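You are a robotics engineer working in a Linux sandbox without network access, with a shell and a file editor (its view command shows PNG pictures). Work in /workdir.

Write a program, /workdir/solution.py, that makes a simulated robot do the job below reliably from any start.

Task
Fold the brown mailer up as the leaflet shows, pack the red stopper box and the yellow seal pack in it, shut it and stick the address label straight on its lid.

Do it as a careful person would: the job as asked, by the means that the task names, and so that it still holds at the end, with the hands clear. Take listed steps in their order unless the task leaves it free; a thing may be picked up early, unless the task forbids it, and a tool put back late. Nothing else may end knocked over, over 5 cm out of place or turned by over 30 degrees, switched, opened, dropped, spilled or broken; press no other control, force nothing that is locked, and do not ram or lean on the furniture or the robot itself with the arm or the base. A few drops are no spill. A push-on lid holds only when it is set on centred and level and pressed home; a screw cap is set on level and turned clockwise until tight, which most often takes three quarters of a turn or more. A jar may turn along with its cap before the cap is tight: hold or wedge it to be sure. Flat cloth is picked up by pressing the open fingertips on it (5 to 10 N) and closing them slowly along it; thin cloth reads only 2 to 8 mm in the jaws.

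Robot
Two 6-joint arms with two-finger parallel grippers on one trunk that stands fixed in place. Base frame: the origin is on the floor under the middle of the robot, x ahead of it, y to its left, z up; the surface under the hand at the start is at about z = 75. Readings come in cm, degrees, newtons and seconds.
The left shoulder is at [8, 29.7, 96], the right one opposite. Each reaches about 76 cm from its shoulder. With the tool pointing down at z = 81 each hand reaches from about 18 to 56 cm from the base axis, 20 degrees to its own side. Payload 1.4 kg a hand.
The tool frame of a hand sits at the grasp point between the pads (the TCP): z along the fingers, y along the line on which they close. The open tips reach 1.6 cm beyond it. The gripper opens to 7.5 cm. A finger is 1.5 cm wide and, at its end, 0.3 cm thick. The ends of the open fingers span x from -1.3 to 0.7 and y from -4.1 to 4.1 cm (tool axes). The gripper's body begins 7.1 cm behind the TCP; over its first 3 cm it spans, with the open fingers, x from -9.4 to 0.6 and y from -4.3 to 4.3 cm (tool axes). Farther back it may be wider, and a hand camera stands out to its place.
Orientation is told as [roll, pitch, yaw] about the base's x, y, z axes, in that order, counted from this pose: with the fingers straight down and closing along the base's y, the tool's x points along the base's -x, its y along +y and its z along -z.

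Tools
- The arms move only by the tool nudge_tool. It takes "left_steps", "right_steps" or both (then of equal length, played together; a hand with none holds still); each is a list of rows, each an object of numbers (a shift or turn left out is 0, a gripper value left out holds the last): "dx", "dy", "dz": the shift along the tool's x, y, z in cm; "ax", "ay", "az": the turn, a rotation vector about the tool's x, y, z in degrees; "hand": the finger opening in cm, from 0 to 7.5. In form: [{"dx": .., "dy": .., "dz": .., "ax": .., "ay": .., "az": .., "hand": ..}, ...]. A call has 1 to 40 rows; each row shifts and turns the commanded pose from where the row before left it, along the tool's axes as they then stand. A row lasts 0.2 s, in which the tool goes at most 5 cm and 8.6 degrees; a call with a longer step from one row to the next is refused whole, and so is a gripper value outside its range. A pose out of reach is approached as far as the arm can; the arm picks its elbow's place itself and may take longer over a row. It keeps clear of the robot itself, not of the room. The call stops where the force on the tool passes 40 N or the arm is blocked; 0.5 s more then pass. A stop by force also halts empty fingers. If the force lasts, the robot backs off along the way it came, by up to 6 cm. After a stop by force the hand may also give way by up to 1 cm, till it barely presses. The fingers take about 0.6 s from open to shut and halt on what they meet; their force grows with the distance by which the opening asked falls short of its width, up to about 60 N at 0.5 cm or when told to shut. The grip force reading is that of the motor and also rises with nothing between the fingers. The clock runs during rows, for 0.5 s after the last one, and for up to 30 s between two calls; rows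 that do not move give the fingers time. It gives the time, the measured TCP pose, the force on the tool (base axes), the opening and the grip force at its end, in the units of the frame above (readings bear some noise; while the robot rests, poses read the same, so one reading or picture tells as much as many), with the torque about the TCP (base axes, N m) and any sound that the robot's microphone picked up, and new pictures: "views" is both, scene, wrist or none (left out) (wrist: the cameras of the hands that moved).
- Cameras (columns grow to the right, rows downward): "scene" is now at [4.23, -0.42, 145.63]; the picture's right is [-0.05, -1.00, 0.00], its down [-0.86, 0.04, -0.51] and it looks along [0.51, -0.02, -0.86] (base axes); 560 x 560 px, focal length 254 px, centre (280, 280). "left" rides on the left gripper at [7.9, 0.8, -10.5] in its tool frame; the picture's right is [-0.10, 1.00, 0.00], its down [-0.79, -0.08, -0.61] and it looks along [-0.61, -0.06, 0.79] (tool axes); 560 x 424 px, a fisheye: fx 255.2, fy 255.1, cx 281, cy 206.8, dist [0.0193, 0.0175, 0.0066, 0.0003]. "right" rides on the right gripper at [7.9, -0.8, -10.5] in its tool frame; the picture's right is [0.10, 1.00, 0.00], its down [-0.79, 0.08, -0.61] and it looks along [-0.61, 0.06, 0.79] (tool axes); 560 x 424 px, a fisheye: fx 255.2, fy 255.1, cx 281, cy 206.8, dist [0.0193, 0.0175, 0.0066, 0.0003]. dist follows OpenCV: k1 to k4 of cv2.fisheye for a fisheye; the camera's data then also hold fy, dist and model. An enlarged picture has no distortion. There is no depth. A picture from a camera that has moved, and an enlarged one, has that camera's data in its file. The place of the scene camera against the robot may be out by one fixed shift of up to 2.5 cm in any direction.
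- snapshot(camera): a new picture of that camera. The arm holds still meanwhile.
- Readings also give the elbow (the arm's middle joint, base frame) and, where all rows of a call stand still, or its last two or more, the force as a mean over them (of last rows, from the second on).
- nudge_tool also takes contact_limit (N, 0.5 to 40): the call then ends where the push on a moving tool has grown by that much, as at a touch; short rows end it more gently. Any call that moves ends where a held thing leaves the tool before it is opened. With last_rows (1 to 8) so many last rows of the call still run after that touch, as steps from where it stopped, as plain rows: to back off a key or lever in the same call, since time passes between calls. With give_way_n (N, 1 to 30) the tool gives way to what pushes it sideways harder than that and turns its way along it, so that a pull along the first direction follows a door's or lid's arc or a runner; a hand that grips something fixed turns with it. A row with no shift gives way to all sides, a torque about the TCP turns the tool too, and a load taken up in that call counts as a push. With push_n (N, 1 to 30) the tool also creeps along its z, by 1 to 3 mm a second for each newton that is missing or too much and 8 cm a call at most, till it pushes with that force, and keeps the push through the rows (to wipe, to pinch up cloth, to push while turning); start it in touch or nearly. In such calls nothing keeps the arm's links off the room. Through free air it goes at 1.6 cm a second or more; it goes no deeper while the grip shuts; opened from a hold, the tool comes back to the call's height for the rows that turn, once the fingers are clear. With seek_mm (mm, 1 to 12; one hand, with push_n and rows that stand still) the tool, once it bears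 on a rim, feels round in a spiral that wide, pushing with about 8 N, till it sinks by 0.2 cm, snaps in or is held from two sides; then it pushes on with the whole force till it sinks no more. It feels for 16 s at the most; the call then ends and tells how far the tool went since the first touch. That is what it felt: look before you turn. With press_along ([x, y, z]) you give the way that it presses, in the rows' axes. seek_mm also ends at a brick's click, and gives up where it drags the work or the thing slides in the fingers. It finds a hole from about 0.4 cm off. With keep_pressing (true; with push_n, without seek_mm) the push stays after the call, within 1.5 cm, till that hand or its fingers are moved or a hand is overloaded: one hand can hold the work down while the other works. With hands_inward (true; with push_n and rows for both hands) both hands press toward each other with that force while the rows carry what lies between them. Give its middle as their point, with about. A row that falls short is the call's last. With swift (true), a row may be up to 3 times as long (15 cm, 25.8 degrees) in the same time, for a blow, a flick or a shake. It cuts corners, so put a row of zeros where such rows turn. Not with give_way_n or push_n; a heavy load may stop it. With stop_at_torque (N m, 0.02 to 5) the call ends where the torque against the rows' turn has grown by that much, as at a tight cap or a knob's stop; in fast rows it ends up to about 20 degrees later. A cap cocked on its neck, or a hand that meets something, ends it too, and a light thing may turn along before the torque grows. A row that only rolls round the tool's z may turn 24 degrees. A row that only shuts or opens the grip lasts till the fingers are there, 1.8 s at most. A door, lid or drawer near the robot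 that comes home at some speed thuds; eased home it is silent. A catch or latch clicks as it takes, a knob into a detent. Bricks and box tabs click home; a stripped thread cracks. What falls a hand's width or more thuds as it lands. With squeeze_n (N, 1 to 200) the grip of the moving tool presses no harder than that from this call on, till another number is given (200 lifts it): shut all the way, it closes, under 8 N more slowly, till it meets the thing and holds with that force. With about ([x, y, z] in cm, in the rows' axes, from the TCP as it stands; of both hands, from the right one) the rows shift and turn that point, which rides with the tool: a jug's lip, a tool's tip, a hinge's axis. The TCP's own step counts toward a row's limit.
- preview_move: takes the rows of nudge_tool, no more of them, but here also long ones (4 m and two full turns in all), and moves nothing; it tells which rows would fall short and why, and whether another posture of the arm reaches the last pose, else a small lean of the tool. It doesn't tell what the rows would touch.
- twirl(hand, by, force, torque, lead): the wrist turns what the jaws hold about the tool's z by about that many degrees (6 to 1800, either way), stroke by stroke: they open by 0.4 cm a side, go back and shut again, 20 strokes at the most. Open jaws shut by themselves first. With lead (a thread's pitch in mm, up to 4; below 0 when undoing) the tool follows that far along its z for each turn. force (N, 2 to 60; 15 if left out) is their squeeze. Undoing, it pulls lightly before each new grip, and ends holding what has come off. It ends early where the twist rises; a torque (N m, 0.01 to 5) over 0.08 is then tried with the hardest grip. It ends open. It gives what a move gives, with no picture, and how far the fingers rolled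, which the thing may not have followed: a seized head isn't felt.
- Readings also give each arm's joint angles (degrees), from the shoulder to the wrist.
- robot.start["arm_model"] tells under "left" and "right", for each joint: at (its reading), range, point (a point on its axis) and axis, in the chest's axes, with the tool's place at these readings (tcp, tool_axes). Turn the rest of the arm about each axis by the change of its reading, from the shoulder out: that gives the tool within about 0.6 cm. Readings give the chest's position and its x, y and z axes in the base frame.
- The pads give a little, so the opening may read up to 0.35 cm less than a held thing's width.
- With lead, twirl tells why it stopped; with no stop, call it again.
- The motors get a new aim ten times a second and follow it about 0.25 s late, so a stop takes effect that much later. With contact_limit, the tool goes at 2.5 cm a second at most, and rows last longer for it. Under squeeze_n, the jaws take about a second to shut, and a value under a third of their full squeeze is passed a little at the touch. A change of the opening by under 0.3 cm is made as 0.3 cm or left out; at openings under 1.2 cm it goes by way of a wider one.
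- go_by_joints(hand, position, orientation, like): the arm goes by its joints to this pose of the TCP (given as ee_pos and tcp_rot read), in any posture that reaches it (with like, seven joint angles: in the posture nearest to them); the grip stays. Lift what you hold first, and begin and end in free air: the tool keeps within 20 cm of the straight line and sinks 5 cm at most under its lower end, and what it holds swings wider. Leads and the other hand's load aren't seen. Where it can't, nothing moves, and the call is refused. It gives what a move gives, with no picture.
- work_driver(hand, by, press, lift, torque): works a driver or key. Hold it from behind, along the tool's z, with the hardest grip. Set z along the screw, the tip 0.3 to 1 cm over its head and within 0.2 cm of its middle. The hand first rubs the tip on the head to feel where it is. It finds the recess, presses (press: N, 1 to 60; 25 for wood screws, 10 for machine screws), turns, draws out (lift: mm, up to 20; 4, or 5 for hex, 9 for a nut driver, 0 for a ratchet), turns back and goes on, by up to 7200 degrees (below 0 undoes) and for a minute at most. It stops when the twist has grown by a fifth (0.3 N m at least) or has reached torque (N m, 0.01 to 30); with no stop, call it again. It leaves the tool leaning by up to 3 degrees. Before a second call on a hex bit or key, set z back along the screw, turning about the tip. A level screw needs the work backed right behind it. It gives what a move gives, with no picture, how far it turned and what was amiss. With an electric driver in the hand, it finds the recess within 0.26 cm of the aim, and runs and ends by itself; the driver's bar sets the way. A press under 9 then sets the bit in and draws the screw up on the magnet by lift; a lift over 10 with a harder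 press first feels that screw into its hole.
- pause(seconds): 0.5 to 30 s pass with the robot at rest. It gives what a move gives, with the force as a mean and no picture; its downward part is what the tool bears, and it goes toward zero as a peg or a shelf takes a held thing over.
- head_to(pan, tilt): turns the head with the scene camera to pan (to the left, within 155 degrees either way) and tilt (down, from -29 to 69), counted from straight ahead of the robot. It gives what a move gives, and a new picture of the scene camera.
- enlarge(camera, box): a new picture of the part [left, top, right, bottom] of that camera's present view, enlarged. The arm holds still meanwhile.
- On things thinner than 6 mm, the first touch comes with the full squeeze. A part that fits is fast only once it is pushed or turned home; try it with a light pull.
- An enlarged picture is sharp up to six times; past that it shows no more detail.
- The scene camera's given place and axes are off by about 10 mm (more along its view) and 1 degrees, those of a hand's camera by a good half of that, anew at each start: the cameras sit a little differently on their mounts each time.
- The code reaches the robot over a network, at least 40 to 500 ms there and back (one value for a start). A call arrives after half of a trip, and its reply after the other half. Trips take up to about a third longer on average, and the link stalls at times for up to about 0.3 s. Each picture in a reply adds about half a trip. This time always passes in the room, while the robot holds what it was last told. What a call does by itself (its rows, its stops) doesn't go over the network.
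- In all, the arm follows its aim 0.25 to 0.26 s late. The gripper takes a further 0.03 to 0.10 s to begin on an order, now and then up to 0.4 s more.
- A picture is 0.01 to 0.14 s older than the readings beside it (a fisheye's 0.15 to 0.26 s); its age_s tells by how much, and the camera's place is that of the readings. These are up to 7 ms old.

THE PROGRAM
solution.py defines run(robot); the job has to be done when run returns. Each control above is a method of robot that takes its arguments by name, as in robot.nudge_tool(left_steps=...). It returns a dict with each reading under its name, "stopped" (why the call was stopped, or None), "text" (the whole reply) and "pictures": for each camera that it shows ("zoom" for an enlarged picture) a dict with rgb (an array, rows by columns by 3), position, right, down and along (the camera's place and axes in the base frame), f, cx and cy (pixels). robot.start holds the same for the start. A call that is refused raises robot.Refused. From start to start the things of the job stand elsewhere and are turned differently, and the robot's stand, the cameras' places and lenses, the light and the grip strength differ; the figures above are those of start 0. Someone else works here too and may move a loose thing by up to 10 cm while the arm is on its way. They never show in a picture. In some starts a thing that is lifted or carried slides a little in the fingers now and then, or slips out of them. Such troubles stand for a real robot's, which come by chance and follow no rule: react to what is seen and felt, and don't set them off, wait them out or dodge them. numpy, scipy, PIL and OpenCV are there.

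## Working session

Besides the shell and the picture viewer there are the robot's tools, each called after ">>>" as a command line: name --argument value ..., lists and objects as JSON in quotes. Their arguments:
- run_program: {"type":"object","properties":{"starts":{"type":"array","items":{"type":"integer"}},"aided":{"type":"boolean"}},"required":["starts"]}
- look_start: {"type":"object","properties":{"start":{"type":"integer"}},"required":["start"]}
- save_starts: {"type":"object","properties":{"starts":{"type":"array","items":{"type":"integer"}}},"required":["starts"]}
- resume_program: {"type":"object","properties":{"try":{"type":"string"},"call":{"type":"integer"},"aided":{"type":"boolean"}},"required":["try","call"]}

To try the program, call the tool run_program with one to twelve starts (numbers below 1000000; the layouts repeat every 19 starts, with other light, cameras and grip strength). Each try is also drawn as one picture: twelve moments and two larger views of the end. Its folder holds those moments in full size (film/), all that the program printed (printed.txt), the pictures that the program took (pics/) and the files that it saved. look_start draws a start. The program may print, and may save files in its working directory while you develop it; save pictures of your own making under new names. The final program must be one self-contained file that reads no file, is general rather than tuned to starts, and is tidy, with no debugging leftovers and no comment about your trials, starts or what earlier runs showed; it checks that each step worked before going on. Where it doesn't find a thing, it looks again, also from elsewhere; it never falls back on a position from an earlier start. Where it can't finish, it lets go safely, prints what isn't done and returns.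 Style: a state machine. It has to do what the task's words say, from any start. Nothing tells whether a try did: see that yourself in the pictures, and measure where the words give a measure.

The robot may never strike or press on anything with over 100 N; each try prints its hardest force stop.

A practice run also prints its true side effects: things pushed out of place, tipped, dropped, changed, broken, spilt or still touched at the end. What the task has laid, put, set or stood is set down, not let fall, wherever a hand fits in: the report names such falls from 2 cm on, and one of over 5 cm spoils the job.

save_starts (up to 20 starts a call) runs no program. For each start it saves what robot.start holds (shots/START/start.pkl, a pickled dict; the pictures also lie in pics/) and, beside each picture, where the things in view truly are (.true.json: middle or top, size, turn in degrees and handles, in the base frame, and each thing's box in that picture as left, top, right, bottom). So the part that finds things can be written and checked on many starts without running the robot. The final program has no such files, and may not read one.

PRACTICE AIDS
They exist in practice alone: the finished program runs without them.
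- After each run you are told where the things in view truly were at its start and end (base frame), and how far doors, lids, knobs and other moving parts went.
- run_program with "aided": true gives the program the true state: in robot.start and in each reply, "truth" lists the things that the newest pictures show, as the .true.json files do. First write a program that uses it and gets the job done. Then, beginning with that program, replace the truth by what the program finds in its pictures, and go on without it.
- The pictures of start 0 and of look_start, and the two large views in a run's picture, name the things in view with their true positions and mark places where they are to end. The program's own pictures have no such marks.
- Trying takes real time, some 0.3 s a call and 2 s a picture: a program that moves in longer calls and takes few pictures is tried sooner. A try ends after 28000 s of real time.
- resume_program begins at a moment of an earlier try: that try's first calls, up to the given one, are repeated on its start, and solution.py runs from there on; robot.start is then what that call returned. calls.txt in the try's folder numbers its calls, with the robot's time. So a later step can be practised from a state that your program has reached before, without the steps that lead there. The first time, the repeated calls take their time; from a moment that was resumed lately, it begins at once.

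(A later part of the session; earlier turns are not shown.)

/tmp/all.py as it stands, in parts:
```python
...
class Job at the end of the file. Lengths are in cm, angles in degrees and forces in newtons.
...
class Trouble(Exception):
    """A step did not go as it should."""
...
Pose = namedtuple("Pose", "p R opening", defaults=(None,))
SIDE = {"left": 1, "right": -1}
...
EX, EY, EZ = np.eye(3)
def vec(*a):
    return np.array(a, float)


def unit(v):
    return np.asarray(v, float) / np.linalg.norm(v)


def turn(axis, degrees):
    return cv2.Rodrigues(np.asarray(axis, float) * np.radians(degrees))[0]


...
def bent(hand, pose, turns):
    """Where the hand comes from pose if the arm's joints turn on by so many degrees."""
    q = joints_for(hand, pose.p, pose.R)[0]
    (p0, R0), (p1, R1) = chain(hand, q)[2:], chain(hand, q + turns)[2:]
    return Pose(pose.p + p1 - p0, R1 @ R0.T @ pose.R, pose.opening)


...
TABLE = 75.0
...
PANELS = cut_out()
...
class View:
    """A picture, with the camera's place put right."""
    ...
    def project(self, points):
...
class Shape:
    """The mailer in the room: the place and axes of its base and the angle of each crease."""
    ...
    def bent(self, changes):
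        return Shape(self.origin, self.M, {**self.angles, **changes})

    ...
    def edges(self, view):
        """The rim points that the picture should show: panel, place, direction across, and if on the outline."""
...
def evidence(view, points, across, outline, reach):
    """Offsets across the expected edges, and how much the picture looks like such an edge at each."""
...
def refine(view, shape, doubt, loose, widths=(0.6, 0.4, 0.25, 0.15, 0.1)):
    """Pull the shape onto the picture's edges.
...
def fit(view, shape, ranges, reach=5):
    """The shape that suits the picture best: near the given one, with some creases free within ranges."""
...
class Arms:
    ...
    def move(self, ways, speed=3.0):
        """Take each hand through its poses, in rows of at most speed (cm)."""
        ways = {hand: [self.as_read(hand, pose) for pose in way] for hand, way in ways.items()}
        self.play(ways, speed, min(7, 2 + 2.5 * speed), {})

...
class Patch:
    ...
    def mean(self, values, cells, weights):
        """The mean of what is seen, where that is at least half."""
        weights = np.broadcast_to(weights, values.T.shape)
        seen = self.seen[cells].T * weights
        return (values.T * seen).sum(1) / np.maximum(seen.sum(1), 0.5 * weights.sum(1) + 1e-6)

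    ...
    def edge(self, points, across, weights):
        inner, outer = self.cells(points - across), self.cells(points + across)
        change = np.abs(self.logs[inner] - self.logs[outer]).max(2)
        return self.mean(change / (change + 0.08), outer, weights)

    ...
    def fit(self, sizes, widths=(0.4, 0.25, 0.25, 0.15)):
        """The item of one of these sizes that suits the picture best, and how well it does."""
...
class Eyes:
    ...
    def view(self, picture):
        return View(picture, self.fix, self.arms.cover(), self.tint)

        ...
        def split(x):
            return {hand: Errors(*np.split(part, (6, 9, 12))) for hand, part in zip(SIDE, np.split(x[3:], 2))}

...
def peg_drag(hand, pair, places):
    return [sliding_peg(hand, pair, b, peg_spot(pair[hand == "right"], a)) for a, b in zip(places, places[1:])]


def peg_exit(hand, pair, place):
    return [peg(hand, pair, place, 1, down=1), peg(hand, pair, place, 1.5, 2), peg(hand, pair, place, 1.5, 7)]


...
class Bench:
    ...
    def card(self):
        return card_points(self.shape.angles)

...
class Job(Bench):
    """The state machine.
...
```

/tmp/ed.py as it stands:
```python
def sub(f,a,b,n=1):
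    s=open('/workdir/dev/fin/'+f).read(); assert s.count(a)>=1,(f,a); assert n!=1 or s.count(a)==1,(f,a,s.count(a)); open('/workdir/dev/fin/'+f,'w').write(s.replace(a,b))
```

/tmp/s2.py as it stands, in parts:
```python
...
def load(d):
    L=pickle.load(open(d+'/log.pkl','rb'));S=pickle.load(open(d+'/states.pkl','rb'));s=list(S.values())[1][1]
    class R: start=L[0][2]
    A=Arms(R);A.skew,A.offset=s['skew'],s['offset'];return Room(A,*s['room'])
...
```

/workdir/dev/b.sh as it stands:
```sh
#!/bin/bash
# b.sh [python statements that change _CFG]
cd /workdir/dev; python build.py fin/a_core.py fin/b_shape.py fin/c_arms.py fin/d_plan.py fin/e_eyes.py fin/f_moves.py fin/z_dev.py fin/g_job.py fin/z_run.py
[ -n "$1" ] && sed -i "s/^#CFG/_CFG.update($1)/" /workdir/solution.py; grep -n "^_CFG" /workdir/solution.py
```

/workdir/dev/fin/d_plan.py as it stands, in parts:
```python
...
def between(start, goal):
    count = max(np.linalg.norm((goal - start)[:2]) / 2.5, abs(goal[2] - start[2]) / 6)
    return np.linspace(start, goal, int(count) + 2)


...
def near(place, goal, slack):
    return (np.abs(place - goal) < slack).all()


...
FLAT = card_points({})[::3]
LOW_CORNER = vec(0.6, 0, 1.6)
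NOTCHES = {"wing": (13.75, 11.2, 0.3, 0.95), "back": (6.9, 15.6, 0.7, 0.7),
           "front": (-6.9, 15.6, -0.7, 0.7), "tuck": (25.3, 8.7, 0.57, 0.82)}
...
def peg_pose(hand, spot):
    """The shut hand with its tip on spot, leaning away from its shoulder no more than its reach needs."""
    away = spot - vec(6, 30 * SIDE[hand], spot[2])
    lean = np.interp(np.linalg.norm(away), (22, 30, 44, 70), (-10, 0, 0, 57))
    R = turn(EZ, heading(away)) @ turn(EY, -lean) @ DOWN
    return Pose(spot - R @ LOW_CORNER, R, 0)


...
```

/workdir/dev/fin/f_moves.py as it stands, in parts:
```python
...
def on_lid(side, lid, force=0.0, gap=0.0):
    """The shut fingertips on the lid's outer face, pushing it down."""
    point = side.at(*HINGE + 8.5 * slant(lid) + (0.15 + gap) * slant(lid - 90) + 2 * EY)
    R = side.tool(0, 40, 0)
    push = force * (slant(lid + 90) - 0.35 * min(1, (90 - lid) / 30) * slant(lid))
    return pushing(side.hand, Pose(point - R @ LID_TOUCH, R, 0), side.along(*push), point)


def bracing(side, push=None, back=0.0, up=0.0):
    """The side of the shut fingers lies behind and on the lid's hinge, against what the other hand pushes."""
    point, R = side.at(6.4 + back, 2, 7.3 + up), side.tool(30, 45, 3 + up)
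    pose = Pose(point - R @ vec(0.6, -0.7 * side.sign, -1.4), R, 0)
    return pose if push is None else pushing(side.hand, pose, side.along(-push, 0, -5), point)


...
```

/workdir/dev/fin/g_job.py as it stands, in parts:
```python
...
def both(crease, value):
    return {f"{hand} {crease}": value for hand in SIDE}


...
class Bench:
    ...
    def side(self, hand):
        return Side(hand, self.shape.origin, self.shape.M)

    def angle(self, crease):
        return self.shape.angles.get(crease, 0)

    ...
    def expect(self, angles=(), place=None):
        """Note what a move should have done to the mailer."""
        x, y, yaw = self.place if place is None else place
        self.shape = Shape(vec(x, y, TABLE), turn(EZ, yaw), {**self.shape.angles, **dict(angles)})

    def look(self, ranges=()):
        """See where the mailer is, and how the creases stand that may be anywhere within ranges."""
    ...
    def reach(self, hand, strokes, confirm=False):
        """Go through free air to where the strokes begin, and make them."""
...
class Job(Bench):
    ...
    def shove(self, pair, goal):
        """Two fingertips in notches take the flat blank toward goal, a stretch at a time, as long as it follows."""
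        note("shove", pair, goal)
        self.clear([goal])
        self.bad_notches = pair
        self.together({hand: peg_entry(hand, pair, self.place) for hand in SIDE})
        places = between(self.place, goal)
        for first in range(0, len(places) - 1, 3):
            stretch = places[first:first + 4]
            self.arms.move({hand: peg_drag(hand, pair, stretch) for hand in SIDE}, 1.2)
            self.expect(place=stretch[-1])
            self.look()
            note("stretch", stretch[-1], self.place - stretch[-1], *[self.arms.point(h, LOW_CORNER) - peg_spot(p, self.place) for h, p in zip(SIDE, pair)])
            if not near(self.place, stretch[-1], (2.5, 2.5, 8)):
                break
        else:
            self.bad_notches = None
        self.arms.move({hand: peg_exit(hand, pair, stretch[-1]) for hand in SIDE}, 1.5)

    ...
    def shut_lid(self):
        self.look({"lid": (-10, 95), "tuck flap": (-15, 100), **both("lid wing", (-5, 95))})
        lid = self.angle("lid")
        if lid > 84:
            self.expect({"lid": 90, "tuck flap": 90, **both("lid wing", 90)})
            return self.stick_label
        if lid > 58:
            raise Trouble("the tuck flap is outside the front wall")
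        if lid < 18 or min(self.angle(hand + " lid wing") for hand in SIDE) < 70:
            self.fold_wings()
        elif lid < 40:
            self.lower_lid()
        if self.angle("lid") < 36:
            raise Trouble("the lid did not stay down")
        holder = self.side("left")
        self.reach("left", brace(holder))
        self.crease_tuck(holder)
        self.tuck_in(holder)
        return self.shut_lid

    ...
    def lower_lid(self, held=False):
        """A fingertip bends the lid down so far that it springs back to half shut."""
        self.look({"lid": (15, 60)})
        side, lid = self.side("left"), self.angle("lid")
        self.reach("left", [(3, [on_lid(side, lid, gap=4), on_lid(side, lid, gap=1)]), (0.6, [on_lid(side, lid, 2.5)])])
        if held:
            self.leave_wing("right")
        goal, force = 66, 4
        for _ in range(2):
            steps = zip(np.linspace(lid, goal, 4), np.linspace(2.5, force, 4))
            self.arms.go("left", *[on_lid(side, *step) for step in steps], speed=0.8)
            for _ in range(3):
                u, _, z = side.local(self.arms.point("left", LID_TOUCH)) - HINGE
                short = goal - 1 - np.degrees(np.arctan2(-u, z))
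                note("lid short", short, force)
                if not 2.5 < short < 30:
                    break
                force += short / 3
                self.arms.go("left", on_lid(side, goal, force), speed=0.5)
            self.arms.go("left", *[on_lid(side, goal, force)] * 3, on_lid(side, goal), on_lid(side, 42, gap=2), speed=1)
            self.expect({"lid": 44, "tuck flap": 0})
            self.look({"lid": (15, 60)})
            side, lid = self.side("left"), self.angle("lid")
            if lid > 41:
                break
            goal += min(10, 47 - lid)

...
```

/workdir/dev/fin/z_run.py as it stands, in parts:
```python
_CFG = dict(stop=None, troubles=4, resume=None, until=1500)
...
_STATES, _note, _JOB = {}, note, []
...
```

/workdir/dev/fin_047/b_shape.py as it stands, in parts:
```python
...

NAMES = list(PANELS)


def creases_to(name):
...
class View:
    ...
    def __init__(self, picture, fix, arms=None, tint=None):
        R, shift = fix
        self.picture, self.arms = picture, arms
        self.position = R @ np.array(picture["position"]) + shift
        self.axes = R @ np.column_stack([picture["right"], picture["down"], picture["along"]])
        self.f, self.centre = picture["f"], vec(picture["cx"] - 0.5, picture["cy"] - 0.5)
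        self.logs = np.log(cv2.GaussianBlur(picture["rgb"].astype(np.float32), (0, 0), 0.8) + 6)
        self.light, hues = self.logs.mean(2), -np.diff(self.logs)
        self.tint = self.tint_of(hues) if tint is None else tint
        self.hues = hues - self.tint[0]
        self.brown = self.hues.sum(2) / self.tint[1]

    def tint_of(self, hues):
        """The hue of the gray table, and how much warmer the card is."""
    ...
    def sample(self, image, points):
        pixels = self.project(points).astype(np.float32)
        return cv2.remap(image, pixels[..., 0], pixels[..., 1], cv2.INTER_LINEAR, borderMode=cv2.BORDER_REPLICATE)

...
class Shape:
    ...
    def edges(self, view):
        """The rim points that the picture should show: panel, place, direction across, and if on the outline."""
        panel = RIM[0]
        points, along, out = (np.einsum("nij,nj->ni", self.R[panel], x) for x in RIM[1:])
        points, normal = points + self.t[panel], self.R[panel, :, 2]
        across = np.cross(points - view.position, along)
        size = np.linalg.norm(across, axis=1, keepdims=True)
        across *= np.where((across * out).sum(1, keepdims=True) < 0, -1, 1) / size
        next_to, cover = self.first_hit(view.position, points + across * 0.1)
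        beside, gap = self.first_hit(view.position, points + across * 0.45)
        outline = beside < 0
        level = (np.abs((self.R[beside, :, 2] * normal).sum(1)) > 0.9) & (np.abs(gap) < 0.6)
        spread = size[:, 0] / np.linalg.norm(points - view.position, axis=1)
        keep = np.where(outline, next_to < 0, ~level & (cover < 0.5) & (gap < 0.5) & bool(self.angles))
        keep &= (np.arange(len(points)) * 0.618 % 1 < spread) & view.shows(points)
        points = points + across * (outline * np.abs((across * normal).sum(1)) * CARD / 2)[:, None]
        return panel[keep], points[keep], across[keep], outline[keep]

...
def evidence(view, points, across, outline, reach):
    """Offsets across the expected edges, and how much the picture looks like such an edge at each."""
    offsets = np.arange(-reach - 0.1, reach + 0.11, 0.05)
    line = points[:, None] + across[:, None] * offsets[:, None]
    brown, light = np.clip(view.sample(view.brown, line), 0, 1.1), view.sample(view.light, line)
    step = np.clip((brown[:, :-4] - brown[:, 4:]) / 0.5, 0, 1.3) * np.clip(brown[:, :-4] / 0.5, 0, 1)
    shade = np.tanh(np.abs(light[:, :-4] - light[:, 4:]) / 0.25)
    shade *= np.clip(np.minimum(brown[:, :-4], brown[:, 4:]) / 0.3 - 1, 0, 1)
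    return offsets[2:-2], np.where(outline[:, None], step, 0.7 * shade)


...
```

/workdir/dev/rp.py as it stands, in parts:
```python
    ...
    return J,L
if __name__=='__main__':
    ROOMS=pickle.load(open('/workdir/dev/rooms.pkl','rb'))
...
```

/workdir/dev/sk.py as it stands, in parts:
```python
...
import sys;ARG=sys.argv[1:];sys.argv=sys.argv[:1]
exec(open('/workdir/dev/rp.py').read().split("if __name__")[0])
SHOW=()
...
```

```bash
cd /workdir/dev; cat > /tmp/e2.py <<'E'
exec(open('/tmp/ed.py').read())
sub('g_job.py','''        places = between(self.place, goal)
        for first in range(0, len(places) - 1, 3):
            stretch = places[first:first + 4]
            self.arms.move({hand: peg_drag(hand, pair, stretch) for hand in SIDE}, 1.2)
''','''        places, drift = between(self.place, goal), np.zeros(3)
        for first in range(0, len(places) - 1, 3):
            stretch = places[first:first + 4]
            self.arms.move({hand: peg_drag(hand, pair, stretch - drift) for hand in SIDE}, 1.2)
''')
sub('g_job.py','''            if not near(self.place, stretch[-1], (2.5, 2.5, 8)):
                break
        else:
            self.bad_notches = None
        self.arms.move({hand: peg_exit(hand, pair, stretch[-1]) for hand in SIDE}, 1.5)''','''            if not near(self.place, stretch[-1], (2.7, 2.7, 9)):
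                break
            drift += (self.place - stretch[-1]) * (0.6, 0.6, 0)
        else:
            self.bad_notches = None
        self.arms.move({hand: peg_exit(hand, pair, stretch[-1]) for hand in SIDE}, 1.5)''')
sub('d_plan.py','''LOW_CORNER = vec(0.6, 0, 1.6)
''','''LOW_CORNER = vec(0.6, 0, 1.6)
''')
sub('d_plan.py','''    return Pose(spot - R @ LOW_CORNER, R, 0)''','''    return Pose(spot - R @ LOW_CORNER - 0.4 * unit(away), R, 0)''')
E
python /tmp/e2.py; cat > /tmp/l1.py <<'E'
import sys,collections
exec(open('/workdir/dev/rp.py').read().split("if __name__")[0])
D=pickle.load(open('/tmp/lid.pkl','rb'))
W=both('lid wing',90)
def cases():
  for d in D:
    t=d['truth'];s=d['said']
    if 'left lid wing' in s and not 30<t['lid']<60: continue
    if t['tuck flap']<-5: yield 'B',d,{'lid':47,'tuck flap':-5},{'lid':(15,60)}
    elif t['tuck flap']<5: yield 'C',d,{'lid':44,'tuck flap':0},{'lid':(15,60)}
    elif t['tuck flap']<30: yield 'D',d,{'lid':45,'tuck flap':12},{'lid':(38,52),'tuck flap':(0,20)}
    else: yield 'E',d,{'lid':44,'tuck flap':50},{'lid':(25,62),'tuck flap':(0,60)}
def mk(d,prior):
    p=d['place'];return View(d['pic'],d['fix'],d['cover'],d['tint']),Shape(vec(*p[:2],TABLE),turn(EZ,p[2]),{**d['angles'],**W,**prior})
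def bench(full=False,kinds='BCDE'):
  S=collections.defaultdict(list)
  for k,d,prior,ranges in cases():
    if k not in kinds: continue
    v,sh=mk(d,prior)
    if full: ranges={"lid": (-10, 95), "tuck flap": (-15, 100)}
    r=fit(v,sh,ranges,3)
    for n in ranges: S[k,n].append((r.angles[n]-d['truth'][n],d['id']))
  for k,v in sorted(S.items()):
    e=np.array([x[0] for x in v]);print(k,len(e),'m %.1f sd %.1f'%(e.mean(),e.std()),[(round(a),b) for a,b in sorted(v,key=lambda x:-abs(x[0]))[:5] if abs(a)>(3 if k[1]=='lid' else 7)])
def draw(ids):
  ims=[]
  for k,d,prior,ranges in cases():
    if d['id'] not in ids: continue
    v,sh=mk(d,prior);sh=refine(v,sh.bent({n:d['truth'][n] for n in prior}),(1,1,0,0,0,3),{},(.25,.15,.1))
    panel,*edge=sh.edges(v);m=evidence(v,*edge,.15)[1].max(1);im=cv2.resize(d['pic']['rgb'],None,fx=2,fy=2);px=(v.project(edge[0])+.5)*2
    for p,x,o in zip(px,m,edge[2]): cv2.circle(im,tuple(int(a) for a in p),3,(0,200,0) if x>.4 else (0,0,255),-1 if o else 1)
    lo,hi=np.maximum(px.min(0).astype(int)-30,0),px.max(0).astype(int)+30;ims.append(cv2.resize(im[lo[1]:hi[1],lo[0]:hi[0]],(500,360)))
  while len(ims)%3: ims.append(ims[0]*0)
  cv2.imwrite('/tmp/v.png',np.vstack([np.hstack(ims[i:i+3]) for i in range(0,len(ims),3)])[...,::-1])
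E
cat > /tmp/l2.py <<'E'
exec(open('/tmp/l1.py').read());t=time.time();bench();print(time.time()-t)
E
cat > /tmp/l3.py <<'E'
exec(open('/tmp/l1.py').read());bench(True)
E
python /tmp/l3.py > /tmp/l3.out & python /tmp/l2.py; wait; cat /tmp/l3.out
```

```text
('B', 'lid') 5 m 2.0 sd 2.3 [(5, '962:413'), (4, '956:504'), (3, '777:330')]
('C', 'lid') 63 m 20.5 sd 22.8 [(61, '964:301'), (54, '762:347'), (53, '775:304'), (53, '767:301'), (53, '965:322')]
('D', 'lid') 28 m 1.2 sd 0.7 [(3, '767:342')]
('D', 'tuck flap') 28 m -2.8 sd 2.0 [(-9, '767:342')]
('E', 'lid') 29 m 1.2 sd 0.7 []
('E', 'tuck flap') 29 m -5.3 sd 4.0 [(-13, '955:339'), (-12, '570:301'), (-9, '575:329'), (-9, '584:329'), (-8, '950:317')]
126.00862073898315
('B', 'lid') 5 m 2.4 sd 1.6 [(4, '962:413'), (3, '777:330')]
('B', 'tuck flap') 5 m 40.2 sd 53.6 [(108, '777:330'), (104, '962:413')]
('C', 'lid') 63 m 0.7 sd 1.6 [(8, '962:422'), (8, '962:435')]
('C', 'tuck flap') 63 m 2.8 sd 17.4 [(101, '962:422'), (95, '962:435'), (-7, '767:320')]
('D', 'lid') 28 m 1.3 sd 0.7 []
('D', 'tuck flap') 28 m -3.2 sd 1.9 [(-7, '965:350')]
('E', 'lid') 29 m 1.0 sd 1.0 []
('E', 'tuck flap') 29 m 0.9 sd 12.8 [(43, '769:337'), (21, '578:352'), (19, '575:329'), (19, '775:336'), (18, '958:343')]
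```

```bash
cd /workdir/dev; sed -i "s/if 'left lid wing' in s and not 30<t\['lid'\]<60: continue/if not 30<t['lid']<60: continue/" /tmp/l1.py; cat > /tmp/l4.py <<'E'
exec(open('/tmp/l1.py').read());draw(sys.argv[1:])
E
python /tmp/l4.py 962:422 962:453 956:504 777:330 767:320 767:342 955:339 769:337 578:352
```

```text
(no output)
```

View /tmp/v.png

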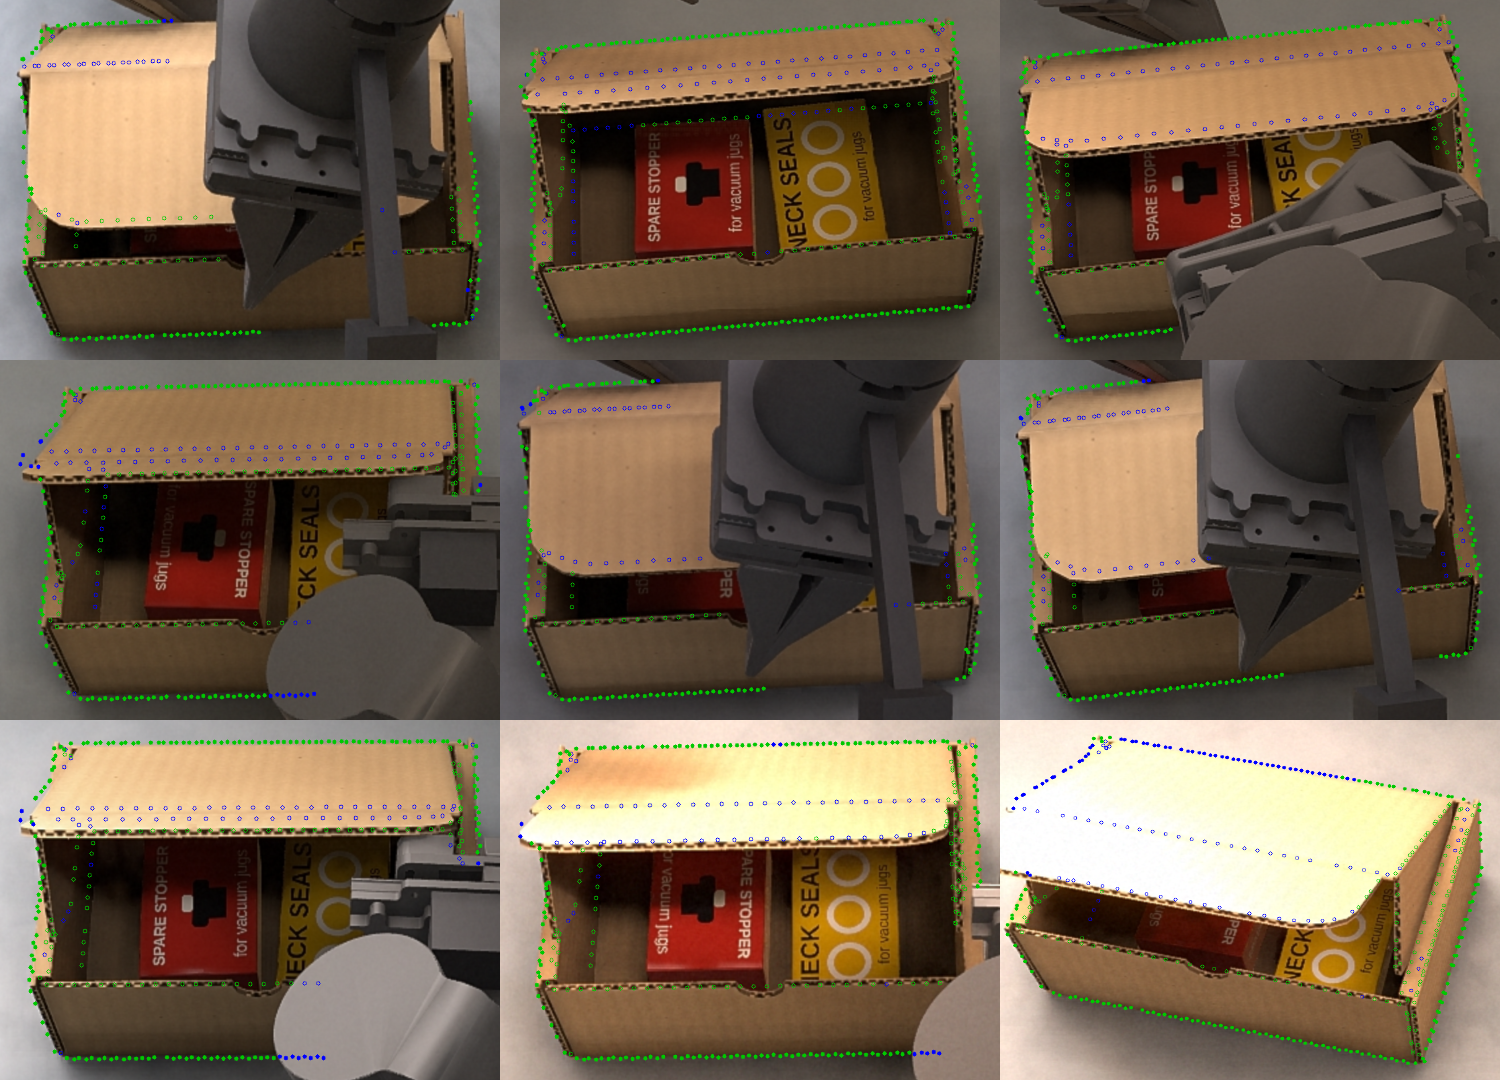

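```bash
cd /workdir/dev; cat > /tmp/e3.py <<'E'
exec(open('/tmp/ed.py').read())
sub('b_shape.py','''        level = (np.abs((self.R[beside, :, 2] * normal).sum(1)) > 0.9) & (np.abs(gap) < 0.6)
''','''        level = (np.abs((self.R[beside, :, 2] * normal).sum(1)) > 0.9) & (np.abs(gap) < 0.6)
        level |= np.isin(panel, LOOK_ALIKE) & np.isin(beside, LOOK_ALIKE)
''')
sub('b_shape.py','''NAMES = list(PANELS)
''','''NAMES = list(PANELS)
LOOK_ALIKE = NAMES.index("lid"), NAMES.index("tuck flap")  # the crease between these hardly shows
''')
sub('b_shape.py','''    shade *= np.clip(np.minimum(brown[:, :-4], brown[:, 4:]) / 0.3 - 1, 0, 1)
''','''    card = np.maximum(brown, view.sample(view.glare, line))
    shade *= np.clip(np.minimum(card[:, :-4], card[:, 4:]) / 0.3 - 1, 0, 1)
''')
sub('b_shape.py','''        self.brown = self.hues.sum(2) / self.tint[1]
''','''        self.brown = self.hues.sum(2) / self.tint[1]
        self.glare = np.float32(self.logs[..., 0] > np.log(250))
''')
E
python /tmp/e3.py; python /tmp/l3.py > /tmp/l3.out & python /tmp/l2.py; wait; cat /tmp/l3.out
```

```text
('B', 'lid') 5 m -1.2 sd 0.4 []
('C', 'lid') 34 m -0.1 sd 0.3 []
('D', 'lid') 28 m 1.3 sd 0.7 [(3, '767:342')]
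('D', 'tuck flap') 28 m -3.1 sd 2.0 [(-9, '767:342')]
('E', 'lid') 29 m 1.3 sd 0.7 []
('E', 'tuck flap') 29 m -5.7 sd 4.1 [(-13, '955:339'), (-12, '570:301'), (-11, '584:329'), (-9, '575:329'), (-9, '967:372')]
87.74943137168884
('B', 'lid') 5 m -0.2 sd 0.3 []
('B', 'tuck flap') 5 m 0.9 sd 0.7 []
('C', 'lid') 34 m 0.1 sd 0.5 []
('C', 'tuck flap') 34 m 0.3 sd 1.5 []
('D', 'lid') 28 m 1.5 sd 0.6 []
('D', 'tuck flap') 28 m -3.6 sd 1.7 [(-7, '965:350')]
('E', 'lid') 29 m 1.0 sd 1.0 []
('E', 'tuck flap') 29 m 1.3 sd 13.3 [(43, '769:337'), (21, '578:352'), (19, '575:329'), (19, '775:336'), (18, '958:343')]
```

```bash
cd /workdir/dev; cat > /tmp/e4.py <<'E'
exec(open('/tmp/ed.py').read())
sub('g_job.py','''        self.look({"lid": (-10, 95), "tuck flap": (-15, 100), **both("lid wing", (-5, 95))})
        lid = self.angle("lid")
        if lid > 84:
            self.expect({"lid": 90, "tuck flap": 90, **both("lid wing", 90)})
            return self.stick_label
        if lid > 58:
            raise Trouble("the tuck flap is outside the front wall")
        if lid < 18 or min(self.angle(hand + " lid wing") for hand in SIDE) < 70:
''','''        self.look({"lid": (-10, 95), "tuck flap": (-15, 100)})
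        if self.angle("lid") > 84:
            self.expect({"lid": 90, "tuck flap": 90, **both("lid wing", 90)})
            return self.stick_label
        if self.angle("lid") > 58:
            self.reach("left", lid_press(self.side("left"), self.angle("lid")))
            self.expect({"lid": 90, "tuck flap": 90})
            return self.shut_lid
        wings = both("lid wing", (-5, 95)) if self.angle("lid") < 36 else {}
        self.look({"lid": (-10, 60), "tuck flap": (-15, 60), **wings})
        lid = self.angle("lid")
        if lid < 18 or min(self.angle(hand + " lid wing") for hand in SIDE) < 70:
''')
sub('f_moves.py','''def bracing(side''','''def lid_press(side, start):
    """The shut fingertips press a lid home that stands ajar."""
    steps = ((start, 3), ((start + 90) / 2, 6), (90, 8), *[(90, 15)] * 4)
    return [(3, [on_lid(side, start, gap=4), on_lid(side, start, gap=1)]),
            (0.6, [on_lid(side, *step) for step in steps]),
            (1.5, [on_lid(side, 90), on_lid(side, 80, gap=5)])]


def bracing(side''')
sub('g_job.py','''        self.reach("left", [(3, [on_lid(side, lid, gap=4), on_lid(side, lid, gap=1)]), (0.6, [on_lid(side, lid, 2.5)])])
''','''        self.reach("left", [lid_press(side, lid)[0], (0.6, [on_lid(side, lid, 2.5)])])
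''')
E
python /tmp/e4.py; cat id.sh; cat ideal.py | head -90
```

```text
#!/bin/bash
cd /workdir/dev; (python ideal.py 0 1 2 3 4 5 6 7 8 9 10 $1 > /tmp/o1 2>&1 & python ideal.py 11 12 13 14 15 16 17 18 $1 > /tmp/o2 2>&1; wait); cat /tmp/o1 /tmp/o2 | grep -v "label grasp\|Done\|preview\|^Trouble\|l(30, 0, 0, 0, 0)" | sed 's/\.0\([],]\)/\1/g' | tr -s ' ' | tr '\n' ';' | sed 's/== layout/\n/g' | sed "s/Traceback.*/TB/; s/stations[^;]*;//; s/scoop right (.right., 25);//; s/calls [0-9]* //" | cut -c1-420
"""Ideal-world dry run of the whole job: arms follow exactly, looks confirm the belief."""
import sys,pickle,time,traceback;sys.path.insert(0,'/workdir/dev')
from build import source
from lay import layouts
exec(compile(source(['fin/%s.py'%f for f in 'a_core b_shape c_arms d_plan e_eyes f_moves g_job'.split()]),'/tmp/all.py','exec'))
open('/tmp/all.py','w').write(source(['fin/%s.py'%f for f in 'a_core b_shape c_arms d_plan e_eyes f_moves g_job'.split()]))
VERB=0;SEED=next((int(a[2:]) for a in sys.argv if a[:2]=='-s'),None)
def fmt(a): return ' '.join('%s%s'%(x[0][0],tuple(x[1])) if isinstance(x,tuple) and len(x)==2 and isinstance(x[1],Grasp) else '%.1f'%x if isinstance(x,(float,np.floating)) else str(np.round(x,1).tolist()).replace(' ','') if isinstance(x,np.ndarray) else str(x) for x in a)
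def note(*a):
    if a[0]=='TROUBLE': print('    ',fmt(a));raise SystemExit
    if VERB or a[0] in ('stations','aside','shove','TROUBLE','label grasp') or (a[0]=='route' and a[3]>1.5): print('    ',fmt(a))
class Ideal:
    class Refused(Exception): pass
    def __init__(s,r):
        s.cmd={h:Pose(vec(*r[h+'_ee_pos']),from_rpy(r[h+'_tcp_rot'])) for h in SIDE};s.open={h:7.5 for h in SIDE};s.t=0;s.job=None;s.low={};s.width=None;s.start=s.reply();s.calls=0
    def reply(s):
        r={'time':s.t,'stopped':None}
        for h in SIDE:
            p,R=s.cmd[h][:2];r.update({h+'_ee_pos':p.tolist(),h+'_tcp_rot':Rotation.from_matrix(R@DOWN).as_euler('xyz',degrees=True).tolist(),h+'_opening':max(s.open[h],s.width[1] if s.width and s.width[0]==h else .22),h+'_joint angles':[0]*7})
        return r
    def preview_move(s,**k):
        (h,rr),=k.items();h=h.split('_')[0];p,R=s.cmd[h][:2]
        for w in rr: p=p+R@vec(w['dx'],w['dy'],w['dz']);R=R@from_rotvec(vec(w['ax'],w['ay'],w['az']))
        o=own_room(*pose_balls(h,Pose(p,R,7.5)),h);print('     preview %.1f'%o);return {'text':'fall short' if o<-.7 else 'ok'}
    def worst(s,k,v):
        fr=[f.name for f in traceback.extract_stack() if f.filename=='/tmp/all.py' and f.name not in('call','play','move','go','work','run','reach')]
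        key=(k,'/'.join(fr[:3]));s.low[key]=min(s.low.get(key,99),v)
    def nudge_tool(s,left_steps=None,right_steps=None,**k):
        rows={h:r for h,r in (('left',left_steps),('right',right_steps)) if r};n=len(next(iter(rows.values())));s.t+=.2*n+.5+.3;s.calls+=1
        assert n<=40 and all(len(r)==n for r in rows.values())
        for i in range(n):
            for h,rr in rows.items():
                w=rr[i];p,R=s.cmd[h][:2];dp=vec(*[w.get(k,0) for k in ('dx','dy','dz')]);dr=vec(*[w.get(k,0) for k in ('ax','ay','az')])
                assert np.linalg.norm(dp)<=5 and np.linalg.norm(dr)<=8.6 and 0<=w.get('hand',0)<=7.5,w
                s.cmd[h]=Pose(p+R@dp,R@from_rotvec(dr));s.open[h]=w.get('hand',s.open[h])
                q,room=joints_for(h,*s.cmd[h][:2]);b=arm_balls(h,q,s.open[h])
                if room<2: s.worst('J'+h[0],room)
                o=own_room(*b,h)
                if o<-.3: s.worst('body'+h[0],o)
                b=pose_balls(h,opened(s.job.arms.as_true(h,s.cmd[h]),s.open[h]))
                if s.job.room:
                    c=s.job.room.clearance(*b)
                    if c<.8: s.worst('fixed'+h[0],c)
                    for nm,it in s.job.items.items():
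                        if not (s.job.load and s.job.load[0]==nm) and not any(f.name in('pick','set_down','set_on_table','put_in') for f in traceback.extract_stack()):
                            c=(cdist(b[0],item_points(it)).min(1)-b[1]).min()
                            if c<-.2: s.worst(nm[:3]+h[0],c)
            g=room_between(*[pose_balls(h,opened(s.cmd[h],s.open[h])) for h in SIDE]).min()
            if g<.5: s.worst("arms",g)
        return s.reply()
LAY=layouts();SKEWS=pickle.load(open('/workdir/dev/skews.pkl','rb'));ROOMS=pickle.load(open('/workdir/dev/rooms.pkl','rb'))
class Mock(Job):
    def survey(s):
        T=s.T;m=T['brown mailer'];s.room=None;s.shape=Shape(vec(*m['centre'][:2],75),turn(EZ,m['yaw']+90),{})
        s.eyes.sight=lambda *a:1;s.eyes.overview=namedtuple('O','position')(vec(4.2,-.4,145.6))
        for h in SIDE: s.sight(h)
        if SEED is None and s.k in SKEWS: s.arms.skew,s.arms.offset=SKEWS[s.k]
        if SEED is not None:
            g=np.random.default_rng([SEED,s.k])
            for h in SIDE:
                k=np.clip(g.normal(0,1,6),-2,2)*(.3,.1,.1,3.2,1.6,2);u=Pose(vec(40,30*SIDE[h],85),turn(EY,-5)@DOWN);b=bent(h,u,k)
                s.arms.skew[h],s.arms.offset[h]=k,u.p-b.p+(u.R-b.R)@TIP
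            print('     skew',fmt([s.arms.skew[h][3:] for h in SIDE]))
        s.items={n:Item(vec(*T[n]['centre'][:2],wrap(2*T[n]['yaw'])/2),SIZES[n]) for n in SIZES};l=T['address label'];s.lab=lab=vec(*l['centre'][:2],wrap(l['yaw']+90))
        if s.k in ROOMS: s.room=Room(s.arms,*ROOMS[s.k])
        else:
            feeder=vec(*put(vec(4.15,0,0),lab)[:2],lab[2]);s.room=Room(s.arms,rectangle({11:29,16:31,9:24}.get(s.k,17.5),84,-60,42),np.vstack([block_points(feeder,feeder[2],FEEDER),put(corners(LABEL,FEEDER[2]),lab)]))
        s.eyes.search=lambda f:lab;s.eyes.label_at=lambda *a:((0,0,0),.9 if s.arms.opening('right')<.3 and s.arms.aim('right').p[1]>-25 or s.stuck else 0);s.stuck=0
        t=time.time();s.plan();print('     plan %.1fs'%(time.time()-t));return s.fold_back_ears
    def look(s,ranges=()):
        s.arms.robot.t+=2
        c=s.room.clearance(put(s.card(),s.place)) if s.room else 9
        if c<1: s.arms.robot.worst('card',c)
    def find(s,n): s.arms.robot.t+=2;return s.items[n]
    def pick(s,n,h,g):
        g0=s.arms.grip
        def grip(*a): s.arms.robot.width=(h,s.items[n].size[1]);g0(*a)
        s.arms.grip=grip;super().pick(n,h,g);s.arms.grip=g0
    def set_down(s,*a): super().set_down(*a);s.arms.robot.width=None
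    def seat_tabs(s,h,c): s.arms.clicks+=1;super().seat_tabs(h,c)
    def show_label(s): r=super().show_label();s.stuck=1;return r
    def tuck_in(s,h):
        p=s.arms.point;side=s.side('right');s.arms.point=lambda *a:side.at(*tuck_spot(sys._getframe(1).f_locals['lid'])) if 'lid' in sys._getframe(1).f_locals else p(*a);super().tuck_in(h);s.arms.point=p
    def check_below(s,n,h): return s.items[n]
    def start_front_wall(s,h): print('     scoop',h,s.room.choose(FRONT_WALL_WAYS,front_wall_needs,s.stations['front wall']));super().start_front_wall(h)
if __name__=='__main__':
    VERB='-v' in sys.argv
    for k in [int(a) for a in sys.argv[1:] if a[0]!='-'] or range(19):
        t0=time.time();R=Ideal(pickle.load(open('/workdir/shots/%d/start.pkl'%k,'rb')));J=Mock(R);R.job=J;J.T=LAY[k];J.k=k;print('== layout',k,flush=True)
        try: J.run()
```

```bash
cd /workdir/dev; python - <<'E'
s=open('fin/z_run.py').read()
s+='''
if _CFG.get('hooks'):
    _HOOK = {}
    _plan = Job.plan
    def _p(s):
        _plan(s); x = s.place
        for k, spots in dict(tuck=((41, 3, -19), (36, 0, -20), (37, -10, 8)), left=((43, 5, -7),), right=((42, -7, 11),)).items():
            if any(near(x, p, (1.5, 1.5, 3)) for p in spots): _HOOK[k] = 1
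        _note('HOOK', _HOOK)
    Job.plan = _p
    _work = Job.work
    def _w(s, hand, strokes):
        f = __import__('sys')._getframe(1)
        if f.f_code.co_name == 'tuck_in' and _HOOK.pop('tuck', 0): raise Trouble('test: before home')
        _work(s, hand, strokes)
        if f.f_code.co_name == 'roll_side' and len(strokes[0][1]) == 7 and _HOOK.pop(hand, 0): raise Trouble('test: after roll')
    Job.work = _w
'''
open('fin/z_run.py','w').write(s)
E
./id.sh; python /tmp/lint.py
```

```text
 0;  plan 1.0s;  t 848 cpu 15 bodyr shut_lid/fold_wings/lower_lid -0.4;
 1;  plan 0.9s; shove (('back', 1), ('front', -1)) [35,2,0];  t 870 cpu 15 ;
 2;  plan 1.2s;  aside red stopper box l(0, 0, 0, 0, 0) [23.8,29.3,-47] [29.5,26,-49.7]; t 922 cpu 16 ;
 3;  plan 0.5s; shove (('front', -1), ('wing', 1)) [39.1,0.6,-89.7]; shove (('front', 1), ('wing', -1)) [35,2,0];  t 934 cpu 16 ;
 4;  plan 1.8s; scoop right ('right', 35); t 846 cpu 15 ;
 5;  plan 0.6s;  t 890 cpu 16 ;
 6;  plan 9.5s; aside red stopper box r(30, 0, 0, 10, 180) [20.7,21.5,-82] None; aside red stopper box r(30, 0, 0, 10, 180) [20.7,21.5,-82] None; aside red stopper box r(30, 0, 0, 10, 180) [20.7,21.5,-82] None;  aside red stopper box r(30, 0, 0, 10, 180) [20.7,21.5,-82] [34,20,20.3]; t 886 cpu 38 ;
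 7;  plan 2.8s;  aside yellow seal pack l(45, 0, -22, 0, 0) [64.3,23.8,73] [38.5,27.5,-44.4]; t 869 cpu 25 ;
 8;  plan 1.8s; shove (('back', 1), ('front', -1)) [35,2,0];  t 905 cpu 23 fixedr fold_back_ears/shove/together 0.6;
 9;  plan 1.1s;  aside yellow seal pack l(52, 0, 0, 0, 0) [71.4,25.8,-42] [67,32,-18.1]; t 868 cpu 20 ;
 10;  plan 3.5s;  t 898 cpu 24 ;
 11;  plan 0.9s;  aside red stopper box l(45, 0, -12, 0, 0) [69.1,27,55] [67,33.5,-16.7]; t 877 cpu 16 Jl shut_lid/fold_wings/leave_wing -0.5;
 12;  plan 0.4s; shove (('front', -1), ('wing', 1)) [41.6,-3.9,-117.1]; aside yellow seal pack l(30, 0, 12, 0, 0) [62,17.2,-81] [55,29,38.8]; shove (('front', -1), ('wing', 1)) [42.9,15.3,-104.3]; shove (('front', 1), ('wing', -1)) [35,2,0];  t 1034 cpu 20 bodyl shut_lid/fold_wings/leave_wing -0.6;
 13;  plan 36.8s; scoop left ('left', 35); t 871 cpu 50 ;
 14;  plan 6.8s;  t 860 cpu 27 ;
 15;  plan 17.8s; shove (('back', 1), ('front', -1)) [34,5,0];  t 913 cpu 39 ;
 16;  plan 0.8s; shove (('wing', 1), ('wing', -1)) [35,2,0];  t 876 cpu 21 ;
 17;  plan 0.9s; aside yellow seal pack l(52, 3, 17, 0, 0) [75.7,12.2,-44] [53.5,33.5,4.2];  t 891 cpu 22 ;
 18;  plan 2.8s;  t 899 cpu 25 ;
unused []
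undefined set()
```

```bash
cd /workdir/runs; grep -h "aside" 04[567]_start{769,579,967,587,778,577,768,581,771}/log.txt 2>/dev/null | cut -c1-150; cd ../dev; ./b.sh "troubles=5,until=1250,hooks=1"
```

```text
30 aside red stopper box ('left', Grasp(lean=30, back=0, askew=0, roll=0, end=0)) [49.3,29.9,-14.1] [52.0,33.5,4.4]
40 aside red stopper box ('left', Grasp(lean=30, back=0, askew=0, roll=0, end=0)) [51.4,23.7,-14.1] [56.5,27.5,-2.8]
245 aside yellow seal pack ('left', Grasp(lean=52, back=0, askew=0, roll=0, end=0)) [71.2,25.6,-42.5] [64.0,15.5,-34.0]
30 aside red stopper box ('left', Grasp(lean=30, back=0, askew=0, roll=0, end=0)) [49.3,29.9,-15.0] [52.0,33.5,4.4]
241 aside yellow seal pack ('left', Grasp(lean=52, back=0, askew=0, roll=0, end=0)) [71.3,25.5,-42.5] [67.0,33.5,3.3]
29 aside yellow seal pack None [75.4,12.5,-43.4] None
30 aside red stopper box ('left', Grasp(lean=30, back=0, askew=0, roll=0, end=0)) [52.8,23.0,5.6] [53.5,33.5,4.2]
63 aside yellow seal pack ('left', Grasp(lean=52, back=3, askew=17, roll=0, end=0)) [75.4,12.5,-43.4] [65.5,33.5,3.4]
274 aside yellow seal pack ('left', Grasp(lean=52, back=1, askew=17, roll=0, end=0)) [74.6,18.0,-43.4] [41.5,27.5,16.0]
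29 aside yellow seal pack ('left', Grasp(lean=30, back=0, askew=0, roll=0, end=0)) [47.1,25.8,-67.5] [53.5,32.0,-17.6]
46 aside red stopper box ('left', Grasp(lean=30, back=0, askew=0, roll=0, end=0)) [57.9,17.4,12.5] [65.5,24.5,-5.3]
29 aside yellow seal pack ('left', Grasp(lean=30, back=0, askew=0, roll=0, end=0)) [51.8,33.1,12.5] [53.5,33.5,-35.8]
267 aside red stopper box ('left', Grasp(lean=45, back=0, askew=-12, roll=0, end=0)) [69.1,26.7,55.9] [67.0,26.0,-3.8]
2919 lines
2857:_CFG = dict(stop=None, troubles=4, resume=None, until=1500)
2858:_CFG.update(troubles=5,until=1250,hooks=1)
```

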